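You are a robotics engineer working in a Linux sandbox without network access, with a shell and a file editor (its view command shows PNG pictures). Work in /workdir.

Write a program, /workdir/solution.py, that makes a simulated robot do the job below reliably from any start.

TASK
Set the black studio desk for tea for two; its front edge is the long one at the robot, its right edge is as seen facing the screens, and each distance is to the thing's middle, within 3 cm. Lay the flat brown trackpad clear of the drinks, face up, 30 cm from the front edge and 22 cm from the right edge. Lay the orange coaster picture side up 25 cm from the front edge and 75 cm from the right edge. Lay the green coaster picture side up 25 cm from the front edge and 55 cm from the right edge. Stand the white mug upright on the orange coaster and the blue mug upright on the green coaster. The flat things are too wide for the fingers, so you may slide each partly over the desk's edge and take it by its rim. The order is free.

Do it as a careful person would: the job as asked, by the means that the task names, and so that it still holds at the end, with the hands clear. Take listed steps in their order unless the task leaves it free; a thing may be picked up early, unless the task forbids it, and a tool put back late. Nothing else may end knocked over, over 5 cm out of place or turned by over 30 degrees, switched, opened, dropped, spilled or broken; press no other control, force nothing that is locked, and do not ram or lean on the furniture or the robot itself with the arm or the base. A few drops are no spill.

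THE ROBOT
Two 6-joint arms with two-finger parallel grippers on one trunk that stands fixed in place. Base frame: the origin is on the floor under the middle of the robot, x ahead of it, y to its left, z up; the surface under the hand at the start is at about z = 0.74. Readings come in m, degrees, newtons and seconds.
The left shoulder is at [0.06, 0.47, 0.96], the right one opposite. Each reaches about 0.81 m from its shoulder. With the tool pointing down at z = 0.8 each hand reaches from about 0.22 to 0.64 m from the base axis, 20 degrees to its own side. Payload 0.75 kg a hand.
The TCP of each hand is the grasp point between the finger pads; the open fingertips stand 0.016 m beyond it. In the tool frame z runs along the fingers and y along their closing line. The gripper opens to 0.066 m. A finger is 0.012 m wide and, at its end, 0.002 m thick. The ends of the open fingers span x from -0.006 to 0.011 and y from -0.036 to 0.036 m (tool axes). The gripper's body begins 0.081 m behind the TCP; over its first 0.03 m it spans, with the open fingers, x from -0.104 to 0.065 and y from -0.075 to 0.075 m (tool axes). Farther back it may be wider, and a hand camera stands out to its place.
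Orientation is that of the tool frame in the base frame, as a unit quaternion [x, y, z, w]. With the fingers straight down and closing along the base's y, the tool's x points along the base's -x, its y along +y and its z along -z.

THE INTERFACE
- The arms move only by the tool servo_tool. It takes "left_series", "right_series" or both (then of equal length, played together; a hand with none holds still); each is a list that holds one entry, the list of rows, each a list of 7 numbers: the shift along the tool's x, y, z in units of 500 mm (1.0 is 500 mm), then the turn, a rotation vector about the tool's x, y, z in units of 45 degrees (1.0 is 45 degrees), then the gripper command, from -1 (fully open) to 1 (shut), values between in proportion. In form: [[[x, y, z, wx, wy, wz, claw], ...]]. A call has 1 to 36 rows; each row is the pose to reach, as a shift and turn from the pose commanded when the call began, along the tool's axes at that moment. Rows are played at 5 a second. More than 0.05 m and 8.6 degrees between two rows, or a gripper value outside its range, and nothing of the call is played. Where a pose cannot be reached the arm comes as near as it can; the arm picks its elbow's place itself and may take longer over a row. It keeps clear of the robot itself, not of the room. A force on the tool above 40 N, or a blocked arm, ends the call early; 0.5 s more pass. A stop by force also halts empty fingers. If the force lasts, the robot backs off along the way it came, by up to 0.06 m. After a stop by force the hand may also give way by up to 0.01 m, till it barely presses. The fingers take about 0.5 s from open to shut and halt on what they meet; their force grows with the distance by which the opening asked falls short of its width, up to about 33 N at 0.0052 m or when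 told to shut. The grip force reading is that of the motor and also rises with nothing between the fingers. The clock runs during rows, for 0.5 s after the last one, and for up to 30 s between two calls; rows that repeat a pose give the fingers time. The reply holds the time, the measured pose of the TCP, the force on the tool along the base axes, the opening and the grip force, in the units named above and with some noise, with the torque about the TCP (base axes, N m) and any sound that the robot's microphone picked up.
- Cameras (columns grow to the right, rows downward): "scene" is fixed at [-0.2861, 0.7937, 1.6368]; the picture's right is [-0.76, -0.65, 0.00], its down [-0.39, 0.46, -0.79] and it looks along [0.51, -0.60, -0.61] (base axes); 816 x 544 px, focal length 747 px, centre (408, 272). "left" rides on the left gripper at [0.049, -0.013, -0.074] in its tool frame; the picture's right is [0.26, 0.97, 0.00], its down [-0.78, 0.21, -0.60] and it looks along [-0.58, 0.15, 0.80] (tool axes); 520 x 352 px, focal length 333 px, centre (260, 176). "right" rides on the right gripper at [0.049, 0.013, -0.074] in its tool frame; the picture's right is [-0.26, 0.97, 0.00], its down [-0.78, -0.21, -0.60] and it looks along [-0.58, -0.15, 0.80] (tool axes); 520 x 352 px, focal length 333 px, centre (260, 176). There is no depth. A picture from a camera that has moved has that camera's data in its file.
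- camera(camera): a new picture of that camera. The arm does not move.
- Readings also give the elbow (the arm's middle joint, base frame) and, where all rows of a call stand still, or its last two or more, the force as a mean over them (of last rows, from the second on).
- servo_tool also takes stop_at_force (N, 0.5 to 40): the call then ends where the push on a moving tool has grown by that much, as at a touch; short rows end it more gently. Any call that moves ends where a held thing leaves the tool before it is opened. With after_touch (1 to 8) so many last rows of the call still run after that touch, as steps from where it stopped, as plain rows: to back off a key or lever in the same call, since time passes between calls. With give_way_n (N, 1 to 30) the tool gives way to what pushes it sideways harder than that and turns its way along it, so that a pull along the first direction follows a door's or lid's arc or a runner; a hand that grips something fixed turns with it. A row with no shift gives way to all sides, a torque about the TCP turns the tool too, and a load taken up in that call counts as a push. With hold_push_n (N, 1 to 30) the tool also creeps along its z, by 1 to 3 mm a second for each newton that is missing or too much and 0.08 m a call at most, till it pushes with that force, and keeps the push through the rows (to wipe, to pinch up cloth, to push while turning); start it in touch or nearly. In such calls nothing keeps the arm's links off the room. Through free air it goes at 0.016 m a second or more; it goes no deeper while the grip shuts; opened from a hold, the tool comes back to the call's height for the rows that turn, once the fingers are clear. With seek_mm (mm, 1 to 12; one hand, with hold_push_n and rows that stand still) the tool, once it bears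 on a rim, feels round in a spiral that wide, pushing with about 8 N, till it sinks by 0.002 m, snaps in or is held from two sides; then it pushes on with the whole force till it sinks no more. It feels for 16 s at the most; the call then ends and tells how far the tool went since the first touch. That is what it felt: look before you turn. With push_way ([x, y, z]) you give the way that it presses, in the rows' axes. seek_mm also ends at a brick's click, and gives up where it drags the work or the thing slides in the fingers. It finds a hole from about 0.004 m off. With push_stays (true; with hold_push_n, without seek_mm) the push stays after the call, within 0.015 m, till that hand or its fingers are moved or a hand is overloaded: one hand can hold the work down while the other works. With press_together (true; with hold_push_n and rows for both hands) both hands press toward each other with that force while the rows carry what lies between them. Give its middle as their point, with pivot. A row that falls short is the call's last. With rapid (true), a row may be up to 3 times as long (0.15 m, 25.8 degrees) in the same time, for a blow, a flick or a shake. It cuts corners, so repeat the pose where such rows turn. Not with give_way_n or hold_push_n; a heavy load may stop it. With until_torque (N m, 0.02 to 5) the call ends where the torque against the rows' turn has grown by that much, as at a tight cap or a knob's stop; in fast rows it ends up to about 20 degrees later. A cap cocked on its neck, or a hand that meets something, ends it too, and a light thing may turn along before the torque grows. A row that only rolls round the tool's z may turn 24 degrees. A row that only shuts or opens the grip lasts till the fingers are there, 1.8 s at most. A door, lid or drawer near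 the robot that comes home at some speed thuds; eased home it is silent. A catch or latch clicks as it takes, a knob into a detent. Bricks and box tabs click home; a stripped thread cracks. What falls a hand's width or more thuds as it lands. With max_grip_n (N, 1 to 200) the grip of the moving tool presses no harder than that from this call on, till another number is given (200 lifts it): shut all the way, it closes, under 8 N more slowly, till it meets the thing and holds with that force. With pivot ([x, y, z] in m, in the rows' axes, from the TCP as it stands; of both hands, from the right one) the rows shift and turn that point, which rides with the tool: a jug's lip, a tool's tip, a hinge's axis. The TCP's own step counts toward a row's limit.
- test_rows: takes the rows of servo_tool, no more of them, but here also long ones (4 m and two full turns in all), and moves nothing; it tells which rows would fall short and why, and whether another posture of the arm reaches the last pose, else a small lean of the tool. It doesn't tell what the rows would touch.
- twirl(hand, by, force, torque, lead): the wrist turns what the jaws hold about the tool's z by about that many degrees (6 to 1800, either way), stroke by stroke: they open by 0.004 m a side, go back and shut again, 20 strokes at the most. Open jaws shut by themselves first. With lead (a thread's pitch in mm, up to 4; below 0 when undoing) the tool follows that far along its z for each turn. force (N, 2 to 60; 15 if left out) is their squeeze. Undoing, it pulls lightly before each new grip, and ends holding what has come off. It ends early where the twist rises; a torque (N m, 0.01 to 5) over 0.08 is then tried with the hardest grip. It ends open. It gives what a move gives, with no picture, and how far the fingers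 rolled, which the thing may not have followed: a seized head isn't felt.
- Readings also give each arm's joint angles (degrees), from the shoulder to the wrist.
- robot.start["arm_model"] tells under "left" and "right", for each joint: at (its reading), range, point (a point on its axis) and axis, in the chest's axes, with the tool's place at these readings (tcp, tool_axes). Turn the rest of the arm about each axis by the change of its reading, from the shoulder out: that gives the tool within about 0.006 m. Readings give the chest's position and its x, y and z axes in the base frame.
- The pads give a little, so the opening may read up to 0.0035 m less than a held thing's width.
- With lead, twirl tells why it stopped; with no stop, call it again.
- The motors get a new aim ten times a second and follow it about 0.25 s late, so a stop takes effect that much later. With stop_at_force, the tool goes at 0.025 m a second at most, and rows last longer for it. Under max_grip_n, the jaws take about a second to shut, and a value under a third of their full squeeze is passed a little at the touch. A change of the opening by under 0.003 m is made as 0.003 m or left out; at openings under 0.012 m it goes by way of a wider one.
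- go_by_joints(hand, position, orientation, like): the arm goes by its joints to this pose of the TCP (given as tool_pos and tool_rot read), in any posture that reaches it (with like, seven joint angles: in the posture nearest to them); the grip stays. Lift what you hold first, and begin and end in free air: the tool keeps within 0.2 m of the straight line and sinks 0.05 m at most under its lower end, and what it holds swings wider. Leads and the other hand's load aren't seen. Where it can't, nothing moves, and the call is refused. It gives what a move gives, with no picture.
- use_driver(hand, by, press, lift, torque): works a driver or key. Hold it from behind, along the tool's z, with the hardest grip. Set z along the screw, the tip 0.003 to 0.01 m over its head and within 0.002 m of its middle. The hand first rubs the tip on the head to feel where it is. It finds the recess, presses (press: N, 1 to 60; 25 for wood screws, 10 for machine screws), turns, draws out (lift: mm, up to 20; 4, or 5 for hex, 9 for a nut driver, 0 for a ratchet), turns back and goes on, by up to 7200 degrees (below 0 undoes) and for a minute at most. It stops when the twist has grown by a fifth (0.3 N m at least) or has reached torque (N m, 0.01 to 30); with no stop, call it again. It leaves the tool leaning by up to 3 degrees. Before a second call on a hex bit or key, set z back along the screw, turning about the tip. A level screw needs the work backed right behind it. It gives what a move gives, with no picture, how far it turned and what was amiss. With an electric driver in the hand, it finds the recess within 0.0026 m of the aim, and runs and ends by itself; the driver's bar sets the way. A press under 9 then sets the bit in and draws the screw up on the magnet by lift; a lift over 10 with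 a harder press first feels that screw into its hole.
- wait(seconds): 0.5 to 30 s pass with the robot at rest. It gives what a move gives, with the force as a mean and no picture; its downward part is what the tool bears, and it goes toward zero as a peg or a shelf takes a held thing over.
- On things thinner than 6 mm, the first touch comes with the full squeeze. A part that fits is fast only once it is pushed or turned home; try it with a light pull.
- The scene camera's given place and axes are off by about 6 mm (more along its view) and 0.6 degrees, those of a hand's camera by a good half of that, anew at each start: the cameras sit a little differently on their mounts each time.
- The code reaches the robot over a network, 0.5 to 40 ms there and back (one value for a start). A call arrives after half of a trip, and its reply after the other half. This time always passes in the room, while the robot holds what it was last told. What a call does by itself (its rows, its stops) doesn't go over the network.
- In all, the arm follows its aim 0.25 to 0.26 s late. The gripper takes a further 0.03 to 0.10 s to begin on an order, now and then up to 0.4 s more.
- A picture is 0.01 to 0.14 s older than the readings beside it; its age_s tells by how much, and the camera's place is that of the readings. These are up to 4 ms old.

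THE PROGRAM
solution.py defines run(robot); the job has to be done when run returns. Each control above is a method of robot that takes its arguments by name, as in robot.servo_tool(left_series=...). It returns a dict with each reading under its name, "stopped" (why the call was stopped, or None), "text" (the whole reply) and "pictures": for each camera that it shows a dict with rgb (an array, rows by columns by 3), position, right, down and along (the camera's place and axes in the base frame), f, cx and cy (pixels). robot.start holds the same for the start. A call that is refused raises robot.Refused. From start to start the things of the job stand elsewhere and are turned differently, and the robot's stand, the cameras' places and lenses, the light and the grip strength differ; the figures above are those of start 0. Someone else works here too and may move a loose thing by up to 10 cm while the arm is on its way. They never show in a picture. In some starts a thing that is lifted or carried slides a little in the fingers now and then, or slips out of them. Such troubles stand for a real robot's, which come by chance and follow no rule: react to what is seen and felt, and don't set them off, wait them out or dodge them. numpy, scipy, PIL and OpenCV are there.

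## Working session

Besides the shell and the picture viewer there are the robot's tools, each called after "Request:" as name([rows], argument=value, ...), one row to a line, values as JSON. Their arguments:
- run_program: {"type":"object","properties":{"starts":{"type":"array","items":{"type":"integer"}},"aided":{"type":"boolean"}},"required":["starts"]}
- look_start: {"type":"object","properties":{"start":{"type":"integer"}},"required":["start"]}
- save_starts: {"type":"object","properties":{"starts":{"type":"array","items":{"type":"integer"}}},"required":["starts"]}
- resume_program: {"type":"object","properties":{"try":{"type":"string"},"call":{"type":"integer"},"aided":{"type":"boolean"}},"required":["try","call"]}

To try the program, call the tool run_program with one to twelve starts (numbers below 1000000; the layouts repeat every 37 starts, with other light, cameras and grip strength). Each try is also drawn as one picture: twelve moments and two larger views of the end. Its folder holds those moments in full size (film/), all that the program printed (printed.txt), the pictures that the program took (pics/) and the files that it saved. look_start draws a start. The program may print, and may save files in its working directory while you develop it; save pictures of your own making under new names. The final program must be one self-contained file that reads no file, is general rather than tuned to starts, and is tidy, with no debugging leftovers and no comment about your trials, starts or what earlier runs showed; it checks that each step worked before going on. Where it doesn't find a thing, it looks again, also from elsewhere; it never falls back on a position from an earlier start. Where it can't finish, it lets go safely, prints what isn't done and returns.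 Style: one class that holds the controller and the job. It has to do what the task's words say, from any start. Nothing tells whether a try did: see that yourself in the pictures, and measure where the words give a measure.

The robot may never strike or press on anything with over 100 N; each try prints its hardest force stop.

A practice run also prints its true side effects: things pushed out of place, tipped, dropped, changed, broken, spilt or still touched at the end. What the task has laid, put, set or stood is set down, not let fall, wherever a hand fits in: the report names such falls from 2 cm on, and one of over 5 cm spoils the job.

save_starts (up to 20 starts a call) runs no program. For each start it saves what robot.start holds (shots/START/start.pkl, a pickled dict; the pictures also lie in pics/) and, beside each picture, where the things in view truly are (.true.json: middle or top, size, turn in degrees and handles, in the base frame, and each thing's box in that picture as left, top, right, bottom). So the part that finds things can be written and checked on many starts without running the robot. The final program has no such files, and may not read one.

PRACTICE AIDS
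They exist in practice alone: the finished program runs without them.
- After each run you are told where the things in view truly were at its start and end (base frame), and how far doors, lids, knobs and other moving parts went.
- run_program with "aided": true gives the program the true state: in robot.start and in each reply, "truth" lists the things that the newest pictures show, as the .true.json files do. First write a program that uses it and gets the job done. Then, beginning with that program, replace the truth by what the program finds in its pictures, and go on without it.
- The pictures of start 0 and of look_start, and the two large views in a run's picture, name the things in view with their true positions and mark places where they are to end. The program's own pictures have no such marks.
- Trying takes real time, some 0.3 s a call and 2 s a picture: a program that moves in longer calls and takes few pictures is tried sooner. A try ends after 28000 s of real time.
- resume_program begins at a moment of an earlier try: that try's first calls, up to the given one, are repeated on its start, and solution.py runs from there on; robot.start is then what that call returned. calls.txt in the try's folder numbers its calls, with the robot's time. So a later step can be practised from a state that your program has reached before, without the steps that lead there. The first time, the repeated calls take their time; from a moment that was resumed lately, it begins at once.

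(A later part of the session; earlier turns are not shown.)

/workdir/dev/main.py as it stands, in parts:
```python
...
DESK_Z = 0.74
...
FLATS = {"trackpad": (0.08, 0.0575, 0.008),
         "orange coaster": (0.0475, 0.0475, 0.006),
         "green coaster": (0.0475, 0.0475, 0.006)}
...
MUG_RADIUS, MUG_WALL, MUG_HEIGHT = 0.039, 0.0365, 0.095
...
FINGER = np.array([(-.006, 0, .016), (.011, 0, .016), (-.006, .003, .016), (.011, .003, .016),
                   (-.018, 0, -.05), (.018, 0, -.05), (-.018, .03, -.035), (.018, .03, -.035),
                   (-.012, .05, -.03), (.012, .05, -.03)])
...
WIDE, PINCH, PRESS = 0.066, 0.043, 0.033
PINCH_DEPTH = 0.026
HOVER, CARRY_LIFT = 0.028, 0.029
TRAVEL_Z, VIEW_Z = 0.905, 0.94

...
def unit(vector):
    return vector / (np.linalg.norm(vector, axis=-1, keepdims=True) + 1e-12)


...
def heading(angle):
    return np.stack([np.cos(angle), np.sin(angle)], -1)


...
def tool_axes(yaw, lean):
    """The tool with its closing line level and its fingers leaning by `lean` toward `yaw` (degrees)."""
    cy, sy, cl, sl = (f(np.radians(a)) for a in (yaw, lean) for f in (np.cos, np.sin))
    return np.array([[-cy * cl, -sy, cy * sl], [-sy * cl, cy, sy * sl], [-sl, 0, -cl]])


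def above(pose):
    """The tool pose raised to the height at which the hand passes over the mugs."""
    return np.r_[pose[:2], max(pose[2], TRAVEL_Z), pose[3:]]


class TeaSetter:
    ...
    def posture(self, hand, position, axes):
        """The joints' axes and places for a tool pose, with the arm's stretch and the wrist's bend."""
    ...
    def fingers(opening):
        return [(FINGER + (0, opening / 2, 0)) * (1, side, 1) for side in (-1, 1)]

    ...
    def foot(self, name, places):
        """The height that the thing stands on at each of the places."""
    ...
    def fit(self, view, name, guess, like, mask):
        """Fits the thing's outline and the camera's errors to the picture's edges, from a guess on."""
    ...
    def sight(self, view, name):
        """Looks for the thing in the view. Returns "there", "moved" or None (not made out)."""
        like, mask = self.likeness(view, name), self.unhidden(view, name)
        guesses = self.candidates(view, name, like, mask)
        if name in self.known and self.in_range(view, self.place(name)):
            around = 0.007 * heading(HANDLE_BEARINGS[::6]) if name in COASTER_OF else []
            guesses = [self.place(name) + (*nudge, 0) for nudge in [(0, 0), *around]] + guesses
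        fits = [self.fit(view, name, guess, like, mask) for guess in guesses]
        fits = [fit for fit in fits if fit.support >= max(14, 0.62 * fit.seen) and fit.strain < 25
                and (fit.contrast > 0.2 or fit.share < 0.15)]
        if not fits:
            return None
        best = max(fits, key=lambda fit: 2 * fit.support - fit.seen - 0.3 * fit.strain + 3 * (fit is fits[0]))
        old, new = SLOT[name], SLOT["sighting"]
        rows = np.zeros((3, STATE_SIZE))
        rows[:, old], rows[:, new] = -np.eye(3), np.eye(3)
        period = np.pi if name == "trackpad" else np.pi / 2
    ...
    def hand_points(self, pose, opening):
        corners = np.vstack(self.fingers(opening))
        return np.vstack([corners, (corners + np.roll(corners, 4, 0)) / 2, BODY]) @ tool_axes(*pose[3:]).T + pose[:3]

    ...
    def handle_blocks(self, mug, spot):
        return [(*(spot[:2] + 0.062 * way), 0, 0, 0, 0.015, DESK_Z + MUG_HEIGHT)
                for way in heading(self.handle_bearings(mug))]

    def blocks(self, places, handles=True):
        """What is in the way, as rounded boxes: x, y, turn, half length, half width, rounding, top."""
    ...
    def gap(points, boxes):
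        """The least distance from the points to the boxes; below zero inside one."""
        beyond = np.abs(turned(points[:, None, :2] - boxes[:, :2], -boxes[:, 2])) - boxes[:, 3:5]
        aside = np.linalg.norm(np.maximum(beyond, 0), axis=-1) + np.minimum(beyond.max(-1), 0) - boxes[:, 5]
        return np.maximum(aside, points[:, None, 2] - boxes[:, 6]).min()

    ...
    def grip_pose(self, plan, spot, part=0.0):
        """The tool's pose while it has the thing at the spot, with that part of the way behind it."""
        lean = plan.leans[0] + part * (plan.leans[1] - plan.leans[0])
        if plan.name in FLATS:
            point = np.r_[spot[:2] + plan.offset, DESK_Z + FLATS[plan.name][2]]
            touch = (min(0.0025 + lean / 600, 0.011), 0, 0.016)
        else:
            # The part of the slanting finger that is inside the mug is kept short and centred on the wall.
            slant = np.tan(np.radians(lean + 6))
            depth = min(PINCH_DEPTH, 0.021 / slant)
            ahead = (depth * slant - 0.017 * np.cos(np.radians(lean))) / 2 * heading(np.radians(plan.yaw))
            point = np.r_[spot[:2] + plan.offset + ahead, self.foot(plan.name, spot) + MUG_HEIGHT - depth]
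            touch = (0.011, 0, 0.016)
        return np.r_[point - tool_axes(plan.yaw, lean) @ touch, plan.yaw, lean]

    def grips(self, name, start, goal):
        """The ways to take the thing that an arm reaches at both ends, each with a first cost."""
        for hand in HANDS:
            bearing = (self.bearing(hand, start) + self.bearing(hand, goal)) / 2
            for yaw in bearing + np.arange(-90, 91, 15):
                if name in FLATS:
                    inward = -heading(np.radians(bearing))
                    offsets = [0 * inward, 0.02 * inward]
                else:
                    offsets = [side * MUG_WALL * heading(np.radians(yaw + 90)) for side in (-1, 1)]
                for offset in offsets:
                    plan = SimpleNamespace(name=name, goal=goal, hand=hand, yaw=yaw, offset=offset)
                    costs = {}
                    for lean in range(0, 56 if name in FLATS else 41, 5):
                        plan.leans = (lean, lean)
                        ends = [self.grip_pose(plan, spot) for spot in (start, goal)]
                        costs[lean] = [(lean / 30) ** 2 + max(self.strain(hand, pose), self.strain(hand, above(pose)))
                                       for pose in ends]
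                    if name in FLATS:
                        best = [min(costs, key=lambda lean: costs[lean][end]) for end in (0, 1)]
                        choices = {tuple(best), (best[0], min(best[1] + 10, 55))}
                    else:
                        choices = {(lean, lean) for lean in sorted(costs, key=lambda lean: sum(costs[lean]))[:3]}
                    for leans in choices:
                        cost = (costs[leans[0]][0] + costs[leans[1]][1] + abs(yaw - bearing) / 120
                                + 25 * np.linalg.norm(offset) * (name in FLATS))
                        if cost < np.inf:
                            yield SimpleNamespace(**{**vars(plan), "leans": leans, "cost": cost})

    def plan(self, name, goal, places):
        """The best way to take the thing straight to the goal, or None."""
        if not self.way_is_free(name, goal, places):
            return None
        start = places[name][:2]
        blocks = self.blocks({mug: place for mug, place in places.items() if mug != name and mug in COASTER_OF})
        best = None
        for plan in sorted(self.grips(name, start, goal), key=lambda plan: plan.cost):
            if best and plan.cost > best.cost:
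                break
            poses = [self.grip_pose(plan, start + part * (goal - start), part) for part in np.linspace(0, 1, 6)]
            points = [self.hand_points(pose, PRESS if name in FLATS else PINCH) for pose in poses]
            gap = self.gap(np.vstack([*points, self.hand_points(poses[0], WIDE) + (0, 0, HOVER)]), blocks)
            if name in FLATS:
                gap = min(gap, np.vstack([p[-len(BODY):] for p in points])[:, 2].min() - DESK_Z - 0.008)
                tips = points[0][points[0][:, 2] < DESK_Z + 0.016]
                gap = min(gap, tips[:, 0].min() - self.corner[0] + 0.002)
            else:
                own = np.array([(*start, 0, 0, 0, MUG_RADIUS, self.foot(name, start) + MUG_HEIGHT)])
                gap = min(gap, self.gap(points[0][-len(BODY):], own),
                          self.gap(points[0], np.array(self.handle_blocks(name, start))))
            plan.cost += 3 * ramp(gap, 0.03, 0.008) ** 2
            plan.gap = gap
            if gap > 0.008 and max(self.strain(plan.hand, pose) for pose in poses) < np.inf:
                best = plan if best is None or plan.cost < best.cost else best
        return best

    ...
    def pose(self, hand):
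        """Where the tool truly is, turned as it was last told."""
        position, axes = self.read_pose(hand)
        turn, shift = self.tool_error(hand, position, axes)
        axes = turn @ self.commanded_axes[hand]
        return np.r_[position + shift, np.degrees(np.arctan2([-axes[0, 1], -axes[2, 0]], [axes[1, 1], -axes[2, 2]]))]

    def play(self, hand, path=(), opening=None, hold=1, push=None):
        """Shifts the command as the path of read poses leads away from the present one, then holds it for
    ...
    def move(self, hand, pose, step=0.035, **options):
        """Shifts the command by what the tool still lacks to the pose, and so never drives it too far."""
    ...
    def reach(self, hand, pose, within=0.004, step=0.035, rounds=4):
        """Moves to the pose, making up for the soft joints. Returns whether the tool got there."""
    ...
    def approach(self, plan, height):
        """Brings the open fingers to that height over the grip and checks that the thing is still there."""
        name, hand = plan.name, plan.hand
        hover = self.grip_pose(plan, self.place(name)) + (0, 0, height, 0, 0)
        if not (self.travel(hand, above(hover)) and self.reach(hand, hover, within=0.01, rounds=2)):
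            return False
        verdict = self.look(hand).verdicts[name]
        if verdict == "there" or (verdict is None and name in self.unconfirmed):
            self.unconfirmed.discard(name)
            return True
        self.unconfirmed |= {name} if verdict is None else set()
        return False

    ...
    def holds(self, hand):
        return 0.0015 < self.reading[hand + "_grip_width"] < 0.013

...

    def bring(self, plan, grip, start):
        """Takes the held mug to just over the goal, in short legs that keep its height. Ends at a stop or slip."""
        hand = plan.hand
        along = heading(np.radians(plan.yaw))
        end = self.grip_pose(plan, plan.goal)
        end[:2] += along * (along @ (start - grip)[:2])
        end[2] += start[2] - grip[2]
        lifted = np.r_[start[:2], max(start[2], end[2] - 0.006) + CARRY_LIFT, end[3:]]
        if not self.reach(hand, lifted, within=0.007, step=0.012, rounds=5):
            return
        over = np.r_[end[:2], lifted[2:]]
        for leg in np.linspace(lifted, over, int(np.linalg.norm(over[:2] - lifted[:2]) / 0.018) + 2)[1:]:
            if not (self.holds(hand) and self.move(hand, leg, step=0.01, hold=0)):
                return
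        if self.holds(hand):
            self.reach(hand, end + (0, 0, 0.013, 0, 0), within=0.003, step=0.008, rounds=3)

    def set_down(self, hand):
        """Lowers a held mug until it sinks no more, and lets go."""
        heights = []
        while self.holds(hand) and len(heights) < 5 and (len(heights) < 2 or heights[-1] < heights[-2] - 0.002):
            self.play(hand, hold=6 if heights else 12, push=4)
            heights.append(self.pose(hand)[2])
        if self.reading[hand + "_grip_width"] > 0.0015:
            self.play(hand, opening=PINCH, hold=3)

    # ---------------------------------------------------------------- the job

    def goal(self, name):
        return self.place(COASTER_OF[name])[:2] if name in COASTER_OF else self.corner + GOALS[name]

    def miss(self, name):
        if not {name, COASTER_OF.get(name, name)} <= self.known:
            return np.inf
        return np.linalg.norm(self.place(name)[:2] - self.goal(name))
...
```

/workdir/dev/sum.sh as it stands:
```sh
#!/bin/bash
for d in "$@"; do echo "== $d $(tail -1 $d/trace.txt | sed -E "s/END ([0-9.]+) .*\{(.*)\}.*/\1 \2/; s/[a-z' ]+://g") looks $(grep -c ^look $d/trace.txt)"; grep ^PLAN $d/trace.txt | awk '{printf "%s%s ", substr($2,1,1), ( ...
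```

View /workdir/dev/v.png

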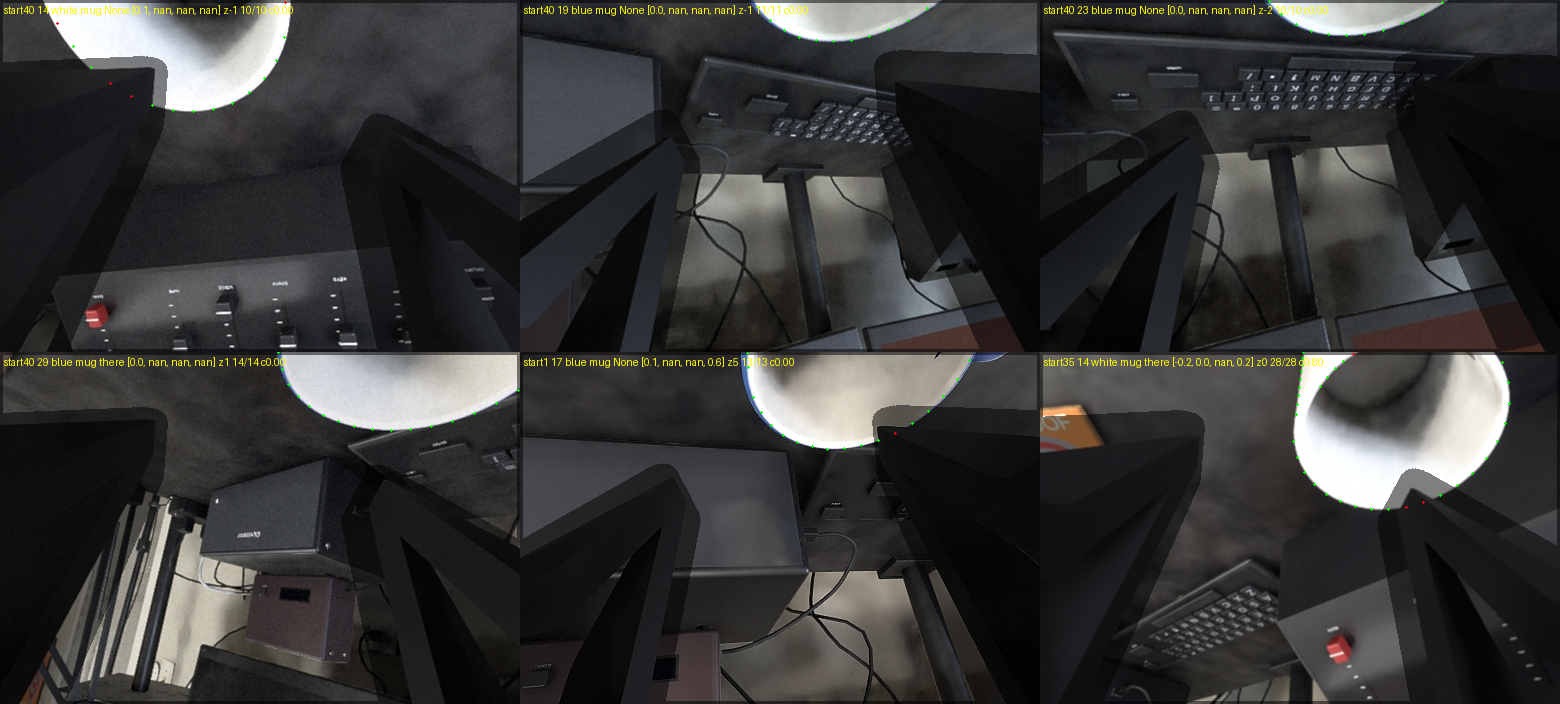

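```bash
cd /workdir; python3 - <<'E'
s=open('dev/main.py').read()
def rep(a,b,n=1):
    global s
    assert s.count(a)==n,(a,s.count(a))
    s=s.replace(a,b)
rep('''PINCH_DEPTH = 0.026
HOVER, CARRY_LIFT = 0.028, 0.029
''','''PINCH_DEPTH, HOVER = 0.04, 0.025
# A mug is carried so low that, should it slip, it lands while its wall is still between the fingers.
CARRY_LIFT, STEP_UP = 0.014, 0.014
''')
rep('''def above(pose):
    """The tool pose raised to the height at which the hand passes over the mugs."""
    return np.r_[pose[:2], max(pose[2], TRAVEL_Z), pose[3:]]
''','''def raised(pose, height):
    """The tool pose drawn up by that height, and back the more the fingers lean."""
    return pose + height * np.r_[-pose[4] / 100 * heading(np.radians(pose[3])), 1, 0, 0]


def above(pose):
    """The tool pose drawn up to the height at which the hand passes over the mugs."""
    return raised(pose, max(TRAVEL_Z - pose[2], 0))
''')
rep('hover = self.grip_pose(plan, self.place(name)) + (0, 0, height, 0, 0)','hover = raised(self.grip_pose(plan, self.place(name)), height)')
rep('fit.support >= max(14, 0.62 * fit.seen)','fit.support >= max(10, 0.62 * fit.seen, 14 * (name in FLATS))')
rep('''            touch = (min(0.0025 + lean / 600, 0.011), 0, 0.016)
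''','')
rep('''            touch = (0.011, 0, 0.016)
        return np.r_[point - tool_axes(plan.yaw, lean) @ touch, plan.yaw, lean]''','''        return np.r_[point - tool_axes(plan.yaw, lean) @ FINGER[1], plan.yaw, lean]''')
rep('depth = min(PINCH_DEPTH, 0.021 / slant)','depth = min(PINCH_DEPTH, 0.028 / slant)')
rep('for lean in range(0, 56 if name in FLATS else 41, 5):','for lean in range(0, 41 if self.foot(name, goal) > DESK_Z else 56, 5):')
rep('self.gap(np.vstack([*points, self.hand_points(poses[0], WIDE) + (0, 0, HOVER)]), blocks)','self.gap(np.vstack([*points, self.hand_points(raised(poses[0], HOVER), WIDE)]), blocks)')
a=s.index('    def bring(self'); b=s.index('    def set_down(self')
s=s[:a]+'''    def bring(self, plan, grip, start):
        """Takes the held mug to just over the goal, in short legs that keep its height, and steps it up
        before a flat thing. Ends at a stop or when the mug is gone."""
        name, hand = plan.name, plan.hand
        place, shoulder, along = self.place(name)[:2], self.shoulder[hand][:2], heading(np.radians(plan.yaw))
        end = self.grip_pose(plan, plan.goal)
        # The mug creeps outward a little as it is set down.
        end[:2] += along * (along @ (start - grip)[:2]) - 0.005 * unit(plan.goal - shoulder)
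        end[2] += start[2] - grip[2]
        low = start[2] + DESK_Z - self.foot(name, place) + CARRY_LIFT
        flats = self.blocks({flat: self.place(flat) for flat in self.known & set(FLATS)})
        way = np.linspace(start[:2], end[:2], int(np.linalg.norm(end[:2] - start[:2]) / 0.018) + 2)
        height = slack = 0
        for here, there in zip(way, way[1:]):
            near_flat = self.gap(np.r_[place + there - way[0], 0][None], flats) < MUG_RADIUS + 0.012
            bears = height and self.reading[hand + "_wrist_force"][2] > 7
            wanted = max(low + STEP_UP * near_flat, height + 0.006 * bears)
            if wanted > height:
                height, slack = wanted, 0.03 * np.linalg.norm(here - shoulder)
                if not self.reach(hand, np.r_[here, height, end[3:]], step=0.012, rounds=6):
                    return
            # Going outward lowers the shoulder, whose friction must first be turned round.
            sink = slack * (np.linalg.norm(there - shoulder) > np.linalg.norm(here - shoulder) + 0.002)
            slack -= sink
            if not (self.holds(hand) and self.move(hand, np.r_[there, height - sink, end[3:]], step=0.01, hold=0)):
                return
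        for _ in range(5):
            target = end + (0, 0, 0.004 - slack, 0, 0)
            if (not self.holds(hand) or self.reading[hand + "_wrist_force"][2] > 7
                    or np.linalg.norm(self.pose(hand)[:3] - target[:3]) < 0.003 or not self.move(hand, target, step=0.008)):
                return
            slack = 0

'''+s[b:]
rep('self.play(hand, hold=6 if heights else 12, push=4)','self.play(hand, hold=5 if heights else 10, push=4)')
open('dev/main.py','w').write(s)
E
python3 dev/tp.py | cut -d'|' -f1,3- | cut -c1-170
```

```text
0 oL -42 0/0 g31 c0.0 | wL 54 0/0 g27 c0.7 | bR -2 25/25 g20 c3.0 | tR 87 0/0 g39 c0.5   2s
1 oL -39 0/0 g61 c0.0 | wL -74 0/0 g25 c0.7 | bR 83 25/25 g23 c2.4 | tR 84 0/0 g34 c0.5   2s
2 oL -37 0/0 g59 c0.0 | wL -18 5/5 g28 c0.1 | bR 39 30/30 g14 c3.5 | tR 88 0/0 g42 c0.5   2s
3 oL -37 0/10 g44 c0.1 | wL -44 5/5 g27 c0.5 | bR 24 35/35 g11 c6.1 | tR 8 0/20 g36 c0.6   2s
4 oL -36 0/0 g63 c0.0 | wL -90 0/0 g24 c0.8 | bR 59 40/40 g13 c6.2 | tR -1 0/15 g33 c0.5   2s
5 oL -38 0/0 g51 c0.0 | wL -50 0/0 g28 c0.3 | bR 25 20/20 g13 c3.9 | tR 85 0/0 g35 c0.5   2s
6 oL -39 0/0 g53 c0.0 | wL -20 0/0 g23 c0.3 | bR 14 25/25 g28 c2.0 | tR 85 0/0 g36 c0.5   1s
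7 oL -36 0/10 g46 c0.1 | wL 45 5/5 g20 c1.2 | bR 53 35/35 g19 c4.3 | tR 8 0/20 g36 c0.6   1s
8 oL -31 0/5 g39 c0.0 | wL 14 0/0 g25 c0.4 | b*R 43 30/30 g14 c4.5 | bL -17 25/25 g12 c4.1 | tR 15 0/20 g29 c0.6   9s
9 oL -39 0/10 g40 c0.1 | wL -60 20/20 g17 c2.4 | bR 37 35/35 g26 c3.6 | tR 6 0/20 g37 c0.6   1s
10 oL -36 0/0 g42 c0.0 | wL 17 0/0 g28 c0.3 | bR 88 40/40 g9 c7.3 | tR 1 0/15 g33 c0.5   1s
11 oL -38 0/0 g61 c0.0 | wL -20 0/0 g28 c0.0 | bR -4 25/25 g23 c2.8 | tR 88 0/0 g32 c0.5   1s
12 oL -27 0/0 g28 c0.2 | wL -22 0/0 g29 c0.0 | bR 27 20/20 g13 c4.0 | tR 86 0/0 g36 c0.5   1s
13 oL -60 0/5 g34 c0.2 | wL -28 5/5 g25 c0.2 | bR 6 15/15 g29 c0.9 | tR 92 0/0 g43 c0.6   1s
14 oL -39 0/0 g58 c0.0 | wL -20 5/5 g26 c0.1 | bR 69 25/25 g29 c1.9 | tR 85 0/0 g35 c0.5   1s
15 oL -64 0/0 g31 c0.2 | wL -95 0/0 g29 c0.6 | bR 42 35/35 g12 c5.6 | tR 0 0/15 g34 c0.5   2s
16 oL 29 0/20 g25 c1.2 | wL -90 0/0 g28 c0.5 | bR 22 15/15 g19 c1.5 | tR 94 0/0 g41 c0.6   2s
17 oL 37 0/25 g33 c1.3 | wL 24 0/0 g28 c0.5 | bR 52 35/35 g32 c3.5 | tR 6 0/20 g38 c0.6   2s
18 oL -40 0/15 g55 c0.2 | wL -8 10/10 g29 c0.5 | bR 92 25/25 g20 c3.5 | tR 2 0/15 g31 c0.4   2s
19 oL -20 0/10 g24 c0.5 | wL -22 10/10 g28 c0.2 | bR 68 35/35 g23 c3.9 | tR 8 0/20 g35 c0.6   2s
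20 oL -48 0/10 g48 c0.2 | wL 20 5/5 g24 c0.8 | bR -44 5/5 g27 c0.9 | tR 86 0/0 g37 c0.6   2s
21 oL -43 0/5 g55 c0.0 | wL -52 10/10 g25 c0.6 | bR 20 15/15 g28 c0.8 | tR 82 0/0 g29 c0.5   2s
22 oL -44 0/5 g50 c0.0 | wL 5 15/15 g17 c1.9 | bR -6 15/15 g27 c1.2 | tR 82 0/0 g29 c0.5   2s
23 oL -26 0/15 g23 c0.7 | wL -41 15/15 g19 c1.3 | bR 50 30/30 g15 c3.9 | tR 1 0/15 g33 c0.4   2s
24 oL -114 0/0 g18 c1.5 | wL -70 0/0 g28 c0.4 | bR 13 25/25 g23 c2.2 | tR 86 0/0 g36 c0.5   2s
25 oL -39 0/15 g53 c0.2 | wL -6 10/10 g24 c0.6 | bR 93 25/25 g22 c3.3 | tR 1 0/15 g33 c0.4   2s
26 oL -59 0/5 g39 c0.2 | wL 45 0/0 g22 c1.0 | bR 79 15/15 g18 c1.9 | tR 81 0/0 g28 c0.5   2s
27 oL -44 0/5 g68 c0.0 | wL -9 5/5 g26 c0.3 | bR 21 15/15 g30 c0.8 | tR 83 0/0 g31 c0.5   2s
28 oL -80 0/10 g22 c1.0 | wL 8 5/5 g27 c0.4 | bR 83 35/35 g9 c7.4 | tR 4 0/20 g40 c0.6   2s
29 oL -42 0/15 g37 c0.2 | wL 38 10/10 g24 c1.2 | bR 63 25/25 g25 c2.2 | tR 1 0/15 g33 c0.4   2s
30 oL -36 0/0 g38 c0.0 | wL -16 0/0 g28 c0.0 | bR 72 35/35 g22 c4.1 | tR -3 0/15 g30 c0.5   2s
31 oL -37 0/0 g26 c0.1 | wL -2 0/0 g26 c0.2 | bR 27 40/40 g8 c7.5 | tR 2 0/15 g32 c0.5   2s
32 oL -38 0/10 g55 c0.1 | wL 31 5/5 g28 c0.5 | bR 52 35/35 g26 c3.8 | tR 7 0/20 g36 c0.6   2s
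33 oL -34 0/0 g38 c0.0 | wL -2 0/0 g28 c0.1 | bR 43 35/35 g23 c4.1 | tR -2 0/15 g32 c0.5   2s
34 oL -36 0/0 g64 c0.0 | wL -9 0/0 g28 c0.0 | bR 71 40/40 g23 c4.2 | tR 1 0/15 g33 c0.5   2s
35 oL -33 0/5 g55 c0.0 | wL -57 5/5 g26 c0.8 | b*R 31 40/40 g12 c6.6 | bL -92 25/25 g20 c3.3 | tR 16 0/20 g28 c0.6   11s
36 oL -40 5/15 g31 c0.3 | wL -68 10/10 g30 c0.7 | bR 18 25/25 g23 c2.2 | tR 1 0/15 g32 c0.4   2s
```

```bash
cd /workdir; python3 - <<'E'
s=open('dev/main.py').read()
def rep(a,b,n=1):
    global s
    assert s.count(a)==n,(a,s.count(a))
    s=s.replace(a,b)
rep('''            gap = self.gap(np.vstack([*points, self.hand_points(raised(poses[0], HOVER), WIDE)]), blocks)
''','''            coming = [self.hand_points(raised(poses[end], height), WIDE) for end in (0, -1) for height in (HOVER, 0.06)]
            gap = self.gap(np.vstack(points + coming), blocks)
''')
rep('0, 0, 0, 0.015, DESK_Z + MUG_HEIGHT)','0, 0, 0, 0.015, DESK_Z + MUG_HEIGHT - 0.006)')
open('dev/main.py','w').write(s)
E
cat > dev/q.py <<'E'
import sys,pickle,numpy as np
sys.path.insert(0,'dev')
import main as S,tp
orig=S.TeaSetter.next_plan
def np_(c):
    p=orig(c)
    if p and p.name=='blue mug':
        st=c.place(p.name)[:2]; pts=c.hand_points(c.grip_pose(p,st),S.PINCH); pe=c.hand_points(c.grip_pose(p,p.goal),S.PINCH)
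        own=np.array([(*st,0,0,0,S.MUG_RADIUS,.835)]); bl=c.blocks({'white mug':c.place('white mug')})
        print('   own %.0f handle %.0f blocks %.0f %.0f'%(1e3*c.gap(pts[-len(S.BODY):],own),1e3*c.gap(pts,np.array(c.handle_blocks(p.name,st))),1e3*c.gap(pts,bl),1e3*c.gap(pe,bl)), 'stretch',[round(c.posture(p.hand,q[:3],S.tool_axes(*q[3:])).stretch,3) for q in (c.grip_pose(p,st),c.grip_pose(p,p.goal),S.above(c.grip_pose(p,p.goal)))])
    return p
S.TeaSetter.next_plan=np_
for s in (3,4,10,28,31,35,12,7): print(s,tp.sim(s)[0][3:-1])
E
python3 dev/q.py
```

```text
   own 36 handle 14 blocks 75 91 stretch [np.float64(0.506), np.float64(0.568), np.float64(0.548)]
3 ['bR 54 40/40 g14 c6.0']
   own 32 handle 11 blocks 47 95 stretch [np.float64(0.515), np.float64(0.572), np.float64(0.555)]
4 ['bR 44 35/35 g11 c5.9']
   own 36 handle 14 blocks 54 88 stretch [np.float64(0.53), np.float64(0.555), np.float64(0.535)]
10 ['bR 58 40/40 g14 c5.5']
   own 36 handle 14 blocks 73 97 stretch [np.float64(0.531), np.float64(0.553), np.float64(0.533)]
28 ['bR 53 40/40 g14 c5.4']
   own 32 handle 11 blocks 27 95 stretch [np.float64(0.525), np.float64(0.571), np.float64(0.554)]
31 ['bR 42 35/35 g11 c5.8']
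   own 36 handle 14 blocks 65 97 stretch [np.float64(0.576), np.float64(0.511), np.float64(0.495)]
   own 33 handle 19 blocks 109 23 stretch [np.float64(0.491), np.float64(0.561), np.float64(0.548)]
35 ['b*R 28 40/40 g14 c6.5', 'bL -46 30/30 g19 c3.1']
   own 36 handle 19 blocks 80 100 stretch [np.float64(0.457), np.float64(0.576), np.float64(0.573)]
12 ['bR 27 20/20 g19 c2.9']
   own 32 handle 24 blocks 88 98 stretch [np.float64(0.506), np.float64(0.568), np.float64(0.551)]
7 ['bR 53 35/35 g24 c3.8']
```

```bash
cd /workdir; sed -i 's|(lean / 30) \*\* 2 + max|(lean / 30) ** 3 + max|' dev/main.py; python3 dev/q.py | grep -v own; cat dev/main.py dev/wrap.py > solution.py
```

```text
3 ['bR 39 35/35 g11 c6.5']
4 ['bR 44 35/35 g11 c6.4']
10 ['bR 58 35/35 g11 c6.4']
28 ['bR 53 35/35 g11 c6.2']
31 ['bR 42 35/35 g11 c6.3']
35 ['b*R 27 40/40 g14 c7.8', 'bL -92 25/25 g21 c3.0']
12 ['bR 27 20/20 g19 c2.6']
7 ['bR 53 35/35 g24 c4.2']
```

Request:
run_program(starts=[1,35,47], aided=true)

```text
start 1: the program ran to its end; ended at 238 s after 155 calls; force stops 0; side effects: none; picture: runs/011_start1/film.png
truly, at the start (base frame, m): trackpad middle [0.372, -0.27, 0.744], turned -93.0 degrees; studio desk top top [0.605, 0.09, 0.74], turned -90.0 degrees; printed coaster middle [0.361, 0.151, 0.743], turned -61.0 degrees; printed coaster middle [0.321, -0.001, 0.743], turned 38.0 degrees; mug middle [0.538, 0.476, 0.787], turned -89.0 degrees; mug middle [0.551, -0.165, 0.787], turned 98.0 degrees; stream music knob middle [0.352, 0.36, 0.779], turned to 135.0 degrees (shut 0.0, open 270.0); stream alerts knob middle [0.302, 0.36, 0.779], turned to 135.0 degrees (shut 0.0, open 270.0); stream voice knob middle [0.352, 0.41, 0.779], turned to 0.0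 degrees (shut 0.0, open 270.0); stream game knob middle [0.302, 0.41, 0.779], turned to 135.0 degrees (shut 0.0, open 270.0); stream break button middle [0.32, 0.472, 0.773], slid to -0.0 (shut 0.0, open 0.003); stream outro button middle [0.289, 0.472, 0.773], slid to -0.0 (shut 0.0, open 0.003); stream controller middle [0.322, 0.465, 0.755], turned -90.0 degrees; mixer main fader middle [0.71, 0.315, 0.85], slid to -0.0 (shut 0.0, open 0.06); stream screen button middle [0.32, 0.508, 0.773], slid to -0.0 (shut 0.0, open 0.003); stream camera button middle [0.32, 0.544, 0.773], slid to -0.0 (shut 0.0, open 0.003)
truly, at the end (base frame, m): trackpad middle [0.553, -0.324, 0.744], turned -93.0 degrees; studio desk top top [0.605, 0.09, 0.74], turned -90.0 degrees; printed coaster middle [0.494, 0.198, 0.743], turned -61.0 degrees; printed coaster middle [0.5, -0.001, 0.743], turned 38.0 degrees; mug middle [0.487, 0.18, 0.793], turned -92.0 degrees; mug middle [0.492, 0.019, 0.793], turned 107.0 degrees; stream alerts knob middle [0.302, 0.36, 0.779], turned to 135.0 degrees (shut 0.0, open 270.0); stream game knob middle [0.302, 0.41, 0.779], turned to 135.0 degrees (shut 0.0, open 270.0); stream music knob middle [0.352, 0.36, 0.779], turned to 135.0 degrees (shut 0.0, open 270.0); stream voice knob middle [0.352, 0.41, 0.779], turned to 0.0 degrees (shut 0.0, open 270.0); stream outro button middle [0.289, 0.472, 0.773], slid to -0.0 (shut 0.0, open 0.003); stream break button middle [0.32, 0.472, 0.773], slid to -0.0 (shut 0.0, open 0.003); stream intro button middle [0.289, 0.508, 0.773], slid to -0.0 (shut 0.0, open 0.003); stream controller middle [0.322, 0.465, 0.755], turned -90.0 degrees; stream screen button middle [0.32, 0.508, 0.773], slid to -0.0 (shut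 0.0, open 0.003); stream clip button middle [0.289, 0.544, 0.773], slid to -0.0 (shut 0.0, open 0.003)
truly, parts that move: stream music knob turns from 0 (shut) to 270 (open) degrees: 135 at the start, 135 to 135 on the way, 135 at the end; stream alerts knob turns from 0 (shut) to 270 (open) degrees: 135 at the start, 135 to 135 on the way, 135 at the end; stream voice knob turns from 0 (shut) to 270 (open) degrees: 0 at the start, 0 to 0 on the way, 0 at the end; stream game knob turns from 0 (shut) to 270 (open) degrees: 135 at the start, 135 to 135 on the way, 135 at the end; stream break button slides from 0 (shut) to 3 (open) mm: -0 at the start, -0 to -0 on the way, -0 at the end; stream outro button slides from 0 (shut) to 3 (open) mm: -0 at the start, -0 to -0 on the way, -0 at the end; mixer main fader slides from 0 (shut) to 60 (open) mm: -0 at the start, -0 to -0 on the way, -0 at the end; stream screen button slides from 0 (shut) to 3 (open) mm: -0 at the start, -0 to -0 on the way, -0 at the end
Done: the trackpad is 0.8 cm from its place.
Done: the orange coaster is 0.4 cm from its place.
Done: the green coaster is 0.2 cm from its place.
Done: the white mug is 0.6 cm from its place.
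Done: the blue mug is 0.4 cm from its place.

start 35: the program ran to its end; ended at 319 s after 206 calls; force stops 0; side effects: none; picture: runs/011_start35/film.png
truly, at the start (base frame, m): trackpad middle [0.361, -0.2, 0.745], turned -93.0 degrees; studio desk top top [0.655, 0.14, 0.74], turned -90.0 degrees; printed coaster middle [0.372, 0.186, 0.743], turned 55.0 degrees; printed coaster middle [0.37, 0.028, 0.743], turned 109.0 degrees; mug middle [0.636, 0.5, 0.787], turned 101.0 degrees; mug middle [0.63, -0.105, 0.787], turned -114.0 degrees; stream music knob middle [0.402, 0.41, 0.779], turned to 135.0 degrees (shut 0.0, open 270.0); stream alerts knob middle [0.352, 0.41, 0.779], turned to 135.0 degrees (shut 0.0, open 270.0); stream voice knob middle [0.402, 0.46, 0.779], turned to 0.0 degrees (shut 0.0, open 270.0); stream game knob middle [0.352, 0.46, 0.779], turned to 135.0 degrees (shut 0.0, open 270.0); stream break button middle [0.37, 0.522, 0.773], slid to -0.0 (shut 0.0, open 0.003); stream outro button middle [0.339, 0.522, 0.773], slid to -0.0 (shut 0.0, open 0.003); stream controller middle [0.372, 0.515, 0.755], turned -90.0 degrees; stream screen button middle [0.37, 0.558, 0.773], slid to -0.0 (shut 0.0, open 0.003); stream intro button middle [0.339, 0.558, 0.773], slid to -0.0 (shut 0.0, open 0.003); stream camera button middle [0.37, 0.594, 0.773], slid to -0.0 (shut 0.0, open 0.003)
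truly, at the end (base frame, m): trackpad middle [0.601, -0.282, 0.744], turned -93.0 degrees; studio desk top top [0.655, 0.14, 0.74], turned -90.0 degrees; printed coaster middle [0.545, 0.256, 0.743], turned 55.0 degrees; printed coaster middle [0.542, 0.053, 0.743], turned 109.0 degrees; mug middle [0.54, 0.269, 0.793], turned 96.0 degrees; mug middle [0.53, 0.035, 0.793], turned -127.0 degrees; stream alerts knob middle [0.352, 0.41, 0.779], turned to 135.0 degrees (shut 0.0, open 270.0); stream game knob middle [0.352, 0.46, 0.779], turned to 135.0 degrees (shut 0.0, open 270.0); stream music knob middle [0.402, 0.41, 0.779], turned to 135.0 degrees (shut 0.0, open 270.0); stream voice knob middle [0.402, 0.46, 0.779], turned to 0.0 degrees (shut 0.0, open 270.0); stream outro button middle [0.339, 0.522, 0.773], slid to -0.0 (shut 0.0, open 0.003); stream break button middle [0.37, 0.522, 0.773], slid to -0.0 (shut 0.0, open 0.003); stream intro button middle [0.339, 0.558, 0.773], slid to -0.0 (shut 0.0, open 0.003); stream controller middle [0.372, 0.515, 0.755], turned -90.0 degrees; stream screen button middle [0.37, 0.558, 0.773], slid to -0.0 (shut 0.0, open 0.003); stream clip button middle [0.339, 0.594, 0.773], slid to -0.0 (shut 0.0, open 0.003)
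truly, parts that move: stream music knob turns from 0 (shut) to 270 (open) degrees: 135 at the start, 135 to 135 on the way, 135 at the end; stream alerts knob turns from 0 (shut) to 270 (open) degrees: 135 at the start, 135 to 135 on the way, 135 at the end; stream voice knob turns from 0 (shut) to 270 (open) degrees: 0 at the start, 0 to 0 on the way, 0 at the end; stream game knob turns from 0 (shut) to 270 (open) degrees: 135 at the start, 135 to 135 on the way, 135 at the end; stream break button slides from 0 (shut) to 3 (open) mm: -0 at the start, -0 to -0 on the way, -0 at the end; stream outro button slides from 0 (shut) to 3 (open) mm: -0 at the start, -0 to -0 on the way, -0 at the end; stream screen button slides from 0 (shut) to 3 (open) mm: -0 at the start, -0 to -0 on the way, -0 at the end; stream intro button slides from 0 (shut) to 3 (open) mm: -0 at the start, -0 to -0 on the way, -0 at the end
Done: the trackpad is 0.3 cm from its place.
Done: the orange coaster is 0.8 cm from its place.
Done: the green coaster is 0.9 cm from its place.
Done: the white mug is 0.4 cm from its place.
Done: the blue mug is 0.5 cm from its place.

start 47: the program ran to its end; ended at 226 s after 150 calls; force stops 0; side effects: none; picture: runs/011_start47/film.png
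truly, at the start (base frame, m): trackpad middle [0.37, -0.204, 0.744], turned -93.0 degrees; studio desk top top [0.605, 0.14, 0.74], turned -90.0 degrees; printed coaster middle [0.315, 0.202, 0.743], turned 97.0 degrees; printed coaster middle [0.325, 0.031, 0.743], turned -25.0 degrees; mug middle [0.536, 0.46, 0.787], turned -146.0 degrees; mug middle [0.597, -0.098, 0.787], turned -65.0 degrees; stream music knob middle [0.352, 0.41, 0.779], turned to 135.0 degrees (shut 0.0, open 270.0); stream alerts knob middle [0.302, 0.41, 0.779], turned to 135.0 degrees (shut 0.0, open 270.0); stream voice knob middle [0.352, 0.46, 0.779], turned to 0.0 degrees (shut 0.0, open 270.0); stream game knob middle [0.302, 0.46, 0.779], turned to 135.0 degrees (shut 0.0, open 270.0); mixer main fader middle [0.71, 0.365, 0.85], slid to -0.0 (shut 0.0, open 0.06); stream break button middle [0.32, 0.522, 0.773], slid to -0.0 (shut 0.0, open 0.003); stream controller middle [0.322, 0.515, 0.755], turned -90.0 degrees; stream outro button middle [0.289, 0.522, 0.773], slid to -0.0 (shut 0.0, open 0.003); mixer tape fader middle [0.735, 0.435, 0.866], slid to 0.03 (shut 0.0, open 0.06); mixer voice fader middle [0.71, 0.478, 0.85], slid to -0.0 (shut 0.0, open 0.06)
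truly, at the end (base frame, m): trackpad middle [0.548, -0.284, 0.744], turned -92.0 degrees; studio desk top top [0.605, 0.14, 0.74], turned -90.0 degrees; printed coaster middle [0.508, 0.243, 0.743], turned 97.0 degrees; printed coaster middle [0.506, 0.044, 0.743], turned -25.0 degrees; mug middle [0.486, 0.235, 0.793], turned -148.0 degrees; mug middle [0.514, 0.029, 0.793], turned -59.0 degrees; stream alerts knob middle [0.302, 0.41, 0.779], turned to 135.0 degrees (shut 0.0, open 270.0); stream music knob middle [0.352, 0.41, 0.779], turned to 135.0 degrees (shut 0.0, open 270.0); stream game knob middle [0.302, 0.46, 0.779], turned to 135.0 degrees (shut 0.0, open 270.0); stream voice knob middle [0.352, 0.46, 0.779], turned to 0.0 degrees (shut 0.0, open 270.0); stream outro button middle [0.289, 0.522, 0.773], slid to -0.0 (shut 0.0, open 0.003); stream break button middle [0.32, 0.522, 0.773], slid to -0.0 (shut 0.0, open 0.003); stream controller middle [0.322, 0.515, 0.755], turned -90.0 degrees; stream intro button middle [0.289, 0.558, 0.773], slid to -0.0 (shut 0.0, open 0.003); stream screen button middle [0.32, 0.558, 0.773], slid to -0.0 (shut 0.0, open 0.003); stream clip button middle [0.289, 0.594, 0.773], slid to -0.0 (shut 0.0, open 0.003)
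truly, parts that move: stream music knob turns from 0 (shut) to 270 (open) degrees: 135 at the start, 135 to 135 on the way, 135 at the end; stream alerts knob turns from 0 (shut) to 270 (open) degrees: 135 at the start, 135 to 135 on the way, 135 at the end; stream voice knob turns from 0 (shut) to 270 (open) degrees: 0 at the start, 0 to 0 on the way, 0 at the end; stream game knob turns from 0 (shut) to 270 (open) degrees: 135 at the start, 135 to 135 on the way, 135 at the end; mixer main fader slides from 0 (shut) to 60 (open) mm: -0 at the start, -0 to -0 on the way, -0 at the end; stream break button slides from 0 (shut) to 3 (open) mm: -0 at the start, -0 to -0 on the way, -0 at the end; stream outro button slides from 0 (shut) to 3 (open) mm: -0 at the start, -0 to -0 on the way, -0 at the end; mixer tape fader slides from 0 (shut) to 60 (open) mm: 30 at the start, 30 to 30 on the way, 30 at the end
Done: the trackpad is 0.5 cm from its place.
Done: the orange coaster is 0.4 cm from its place.
Done: the green coaster is 0.3 cm from its place.
Done: the white mug is 0.6 cm from its place.
Done: the blue mug is 0.2 cm from its place.
```

```bash
cd /workdir; dev/sum.sh runs/011_*; short(){ sed -E "s/ q \[[^]]*\]//; s/ lack None//; s/\{'(opening|push)': /{/; s/ +/ /g" | cut -c1-120; }; awk '/^PLAN/{p=($2=="blue")} p' runs/011_start1/trace.txt | short; awk '/^PLAN/{p=($2=="white")} p' runs/011_start1/trace.txt | short | tail -n +7
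```

```text
== runs/011_start1 238.2 1, 1, 1, 1, 1 looks 27
oL gL wL bR tR 
== runs/011_start35 319.2 1, 1, 2, 1, 2 looks 34
oL gL wL bR gL bL tR 
== runs/011_start47 226.1 1, 1, 1, 1, 1 looks 29
oL gL wL bR bR tR 
PLAN blue mug right yaw 83 leans (20, 20) off [-36.3 4.2] cost 1.7 from [ 552.2 -187.1] to [495.2 -5. ] corner [ 248. -5
 mv r [ 513 -192 905 84 20] lack [ 2 -3 0] F [-10 -5 0] w 0.066 [ 554 -184] (98.0, 0, 0.74) 
 mv r [ 519 -188 884 83 20] lack [-4 -1 -5] F [5 2 6] w 0.066 [ 554 -184] (98.0, 0, 0.74) 
look 17 t155 r [ 519 -188 881 84 20] | blu t 20/29 c0.6 s0 [-2 -3] | gre t 43/43 c0.6 s0 [-3 -2]
 mv r {0.043} [ 519 -189 880 84 20] F [4 1 6] w 0.043 [ 554 -184] (98.0, 0, 0.74) 
 mv r [ 515 -175 814 84 20] lack [ 0 -1 0] F [5 1 6] w 0.043 [ 554 -184] (98.0, 0, 0.74) 
 mv r {0} [ 515 -174 813 84 20] F [5 2 5] w 0.0046 [ 552 -178] (106.0, 7, 0.737) 
 mv r [ 512 -175 814 84 20] lack [ 3 1 14] F [ 3 0 -2] w 0.0046 [ 549 -179] (106.0, 6, 0.737) 
 mv r [ 509 -176 817 84 20] lack [ 6 1 10] F [-9 -4 -7] w 0.0043 [ 544 -179] (106.0, 3, 0.742) 
 mv r [ 516 -172 831 83 20] lack [-1 -2 -4] F [-13 -6 -6] w 0.0043 [ 552 -175] (106.0, 3, 0.755) 
 mv r [ 517 -172 831 83 20] lack [-2 -2 -3] F [13 7 -2] w 0.0043 [ 553 -175] (106.0, 4, 0.755) 
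 mv r [ 515 -174 827 83 20] lack [0 0 1] F [14 7 -4] w 0.0043 [ 551 -177] (106.0, 3, 0.751) 
 mv r [ 511 -159 819 83 20] lack [-1 1 -8] F [-10 -6 1] w 0.0043 [ 547 -162] (106.0, 4, 0.744) 
 mv r [ 504 -139 825 83 20] lack [ 1 -3 3] F [-19 -12 -2] w 0.0043 [ 540 -143] (106.0, 4, 0.75) 
 mv r [ 497 -127 828 83 20] lack [ 2 1 -1] F [-20 -12 -1] w 0.0043 [ 534 -130] (106.0, 4, 0.753) 
 mv r [ 494 -108 828 83 20] lack [ 0 -1 -1] F [-19 -14 -1] w 0.0043 [ 531 -111] (106.0, 4, 0.753) 
 mv r [ 491 -111 828 84 20] lack [ 3 1 13] F [-10 -7 -6] w 0.0043 [ 527 -114] (106.0, 3, 0.752) 
 mv r [ 492 -110 835 83 20] lack [2 0 7] F [-6 -5 -8] w 0.0043 [ 528 -113] (106.0, 2, 0.759) 
 mv r [ 493 -109 840 83 20] lack [0 0 2] F [-6 -4 -9] w 0.0043 [ 529 -112] (106.0, 2, 0.764) 
 mv r [490 -92 845 83 20] lack [ -2 -2 -21] F [-19 -15 -1] w 0.0043 [527 -96] (107.0, 4, 0.752) 
 mv r [483 -76 841 83 20] lack [ 0 -2 0] F [-20 -15 -2] w 0.0043 [520 -81] (107.0, 4, 0.748) 
 mv r [478 -61 842 83 20] lack [0 0 0] F [-19 -16 -2] w 0.0043 [515 -66] (107.0, 4, 0.749) 
 mv r [474 -44 839 83 20] lack [-1 -1 2] F [-20 -18 -2] w 0.0043 [511 -48] (107.0, 4, 0.747) 
 mv r [467 -28 841 83 20] lack [0 0 0] F [-20 -19 -2] w 0.0043 [504 -33] (107.0, 4, 0.749) 
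 mv r [462 -10 841 83 20] lack [-1 -2 1] F [-21 -21 -3] w 0.0043 [500 -15] (107.0, 4, 0.749) 
 mv r [455 3 841 83 20] lack [1 1 0] F [-21 -22 -3] w 0.0043 [493 -1] (107.0, 4, 0.749) 
 mv r [458 7 834 83 20] lack [ -1 -3 -11] F [-1 -2 7] w 0.0043 [496 3] (107.0, 4, 0.742) 
 mv r {4} [458 8 834 83 20] F [-3 -5 7] w 0.0043 [496 4] (107.0, 4, 0.742) 
 mv r {4} [458 8 834 83 20] F [-9 -9 5] w 0.0043 [496 4] (107.0, 4, 0.742) 
 mv r {0.043} [458 8 830 83 20] F [0 0 4] w 0.0432 [498 1] (107.0, 0, 0.746) 
 mv r [462 12 878 83 26] F [ 2 2 -7] w 0.0432 [498 1] (107.0, 0, 0.746) 
 mv r [461 5 910 83 26] lack [0 0 0] F [-3 -3 -9] w 0.0432 [498 1] (107.0, 0, 0.746) 
 mv r {0.066} [461 6 913 83 26] F [12 11 -3] w 0.066 [498 1] (107.0, 0, 0.746) 
look 18 t192 r [409 -57 947 47 5] | blu t 62/64 c0.7 s0 [-2 -2] | whi t 19/21 c0.6 s0 [ 0 -4] | gre t 37/37 c0.5 s0 [-5 
look 19 t196 r [ 274 -243 953 3 -5] | tra t 63/63 c0.9 s0 [-3 -3]
 mv l {0} [507 478 810 -75 5] F [-4 1 4] w 0.0048 [536 493] (-91.0, 0, 0.74) 
 mv l [502 478 811 -75 5] lack [ 5 0 14] F [ 2 1 -6] w 0.0048 [532 492] (-92.0, 0, 0.74) 
 mv l [501 478 816 -75 5] lack [6 0 9] F [ -5 0 -10] w 0.0048 [529 493] (-91.0, 3, 0.741) 
 mv l [506 478 823 -75 5] lack [1 0 1] F [ -3 -1 -11] w 0.0048 [534 493] (-91.0, 3, 0.748) 
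 mv l [508 465 824 -75 5] lack [-3 -4 0] F [20 2 -9] w 0.0048 [535 480] (-91.0, 3, 0.75) 
 mv l [503 444 824 -75 5] lack [-2 -1 0] F [ 19 1 -10] w 0.0048 [532 459] (-92.0, 3, 0.75) 
 mv l [496 428 823 -75 5] lack [ 2 -2 1] F [18 0 -8] w 0.0048 [525 443] (-92.0, 3, 0.749) 
 mv l [494 411 824 -75 5] lack [ 1 -1 1] F [ 14 0 -10] w 0.0048 [523 426] (-92.0, 3, 0.749) 
 mv l [492 391 824 -75 5] lack [0 1 0] F [10 0 -9] w 0.0048 [521 406] (-92.0, 3, 0.749) 
 mv l [489 376 824 -75 5] lack [ 0 -1 0] F [ 14 -2 -10] w 0.0048 [518 391] (-92.0, 3, 0.749) 
 mv l [485 359 824 -75 5] lack [ 1 -2 0] F [14 -2 -9] w 0.0048 [515 374] (-92.0, 3, 0.749) 
 mv l [480 340 825 -75 5] lack [2 0 0] F [-5 2 -9] w 0.0048 [510 355] (-92.0, 3, 0.749) 
 mv l [483 323 825 -75 5] lack [ -4 0 -14] F [-14 4 0] w 0.0048 [514 338] (-92.0, 2, 0.752) 
 mv l [478 307 824 -75 5] lack [-2 -1 0] F [-8 4 0] w 0.0048 [509 321] (-92.0, 1, 0.751) 
 mv l [474 307 824 -75 5] lack [ 2 -1 14] F [ 1 0 -8] w 0.0048 [504 321] (-91.0, 3, 0.75) 
 mv l [472 306 829 -75 5] lack [ 5 -1 9] F [ -1 1 -13] w 0.0048 [501 322] (-91.0, 4, 0.753) 
 mv l [477 306 838 -75 5] lack [0 0 0] F [ -2 0 -13] w 0.0048 [506 321] (-91.0, 4, 0.762) 
 mv l [477 290 839 -75 5] lack [ -4 -2 -14] F [-9 3 -2] w 0.0048 [507 305] (-91.0, 2, 0.765) 
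 mv l [471 273 839 -75 5] lack [ 0 -2 -1] F [-7 3 -2] w 0.0048 [501 288] (-91.0, 2, 0.766) 
 mv l [468 255 842 -75 5] lack [ 0 -1 -3] F [-17 8 -1] w 0.0048 [498 270] (-91.0, 1, 0.769) 
 mv l [466 237 838 -75 5] lack [-2 -1 0] F [-16 9 -1] w 0.0048 [496 252] (-91.0, 1, 0.765) 
 mv l [461 219 838 -75 5] lack [0 1 0] F [-16 9 -1] w 0.0048 [492 234] (-91.0, 1, 0.765) 
 mv l [459 202 837 -75 5] lack [-1 0 2] F [-17 11 -2] w 0.0048 [490 217] (-91.0, 1, 0.763) 
 mv l [455 185 837 -75 5] lack [0 0 1] F [-16 12 -3] w 0.0048 [486 200] (-91.0, 2, 0.763) 
 mv l [458 183 824 -75 5] lack [-3 2 -3] F [ 4 -3 3] w 0.0048 [489 198] (-91.0, 1, 0.751) 
 mv l [454 185 818 -75 5] lack [0 0 3] F [ 8 -6 3] w 0.0048 [487 200] (-92.0, 0, 0.746) 
 mv l {4} [454 185 817 -75 5] F [ 5 -4 6] w 0.0048 [487 199] (-92.0, 0, 0.746) 
 mv l {4} [455 185 817 -75 5] F [ 3 -2 8] w 0.0048 [487 199] (-92.0, 0, 0.746) 
 mv l {0.043} [455 185 816 -75 5] F [ 5 -2 4] w 0.0427 [488 199] (-92.0, 0, 0.746) 
 mv l [462 180 857 -75 10] F [ 15 -10 -4] w 0.0427 [488 199] (-92.0, 0, 0.746) 
 mv l [458 184 904 -75 10] lack [3 0 6] F [-3 0 -9] w 0.0427 [488 199] (-92.0, 0, 0.746) 
 mv l {0.066} [458 184 905 -75 10] F [ 3 -2 -7] w 0.0658 [488 199] (-92.0, 0, 0.746) 
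look 15 t144 l [425 178 960 -2 -5] | whi t 63/64 c0.7 s0 [ 1 -2] | ora t 27/30 c0.8 s0 [ 0 -2]
look 16 t150 r [ 483 -199 941 30 -5] | blu t 64/64 c0.8 s0 [-1 -3]
```

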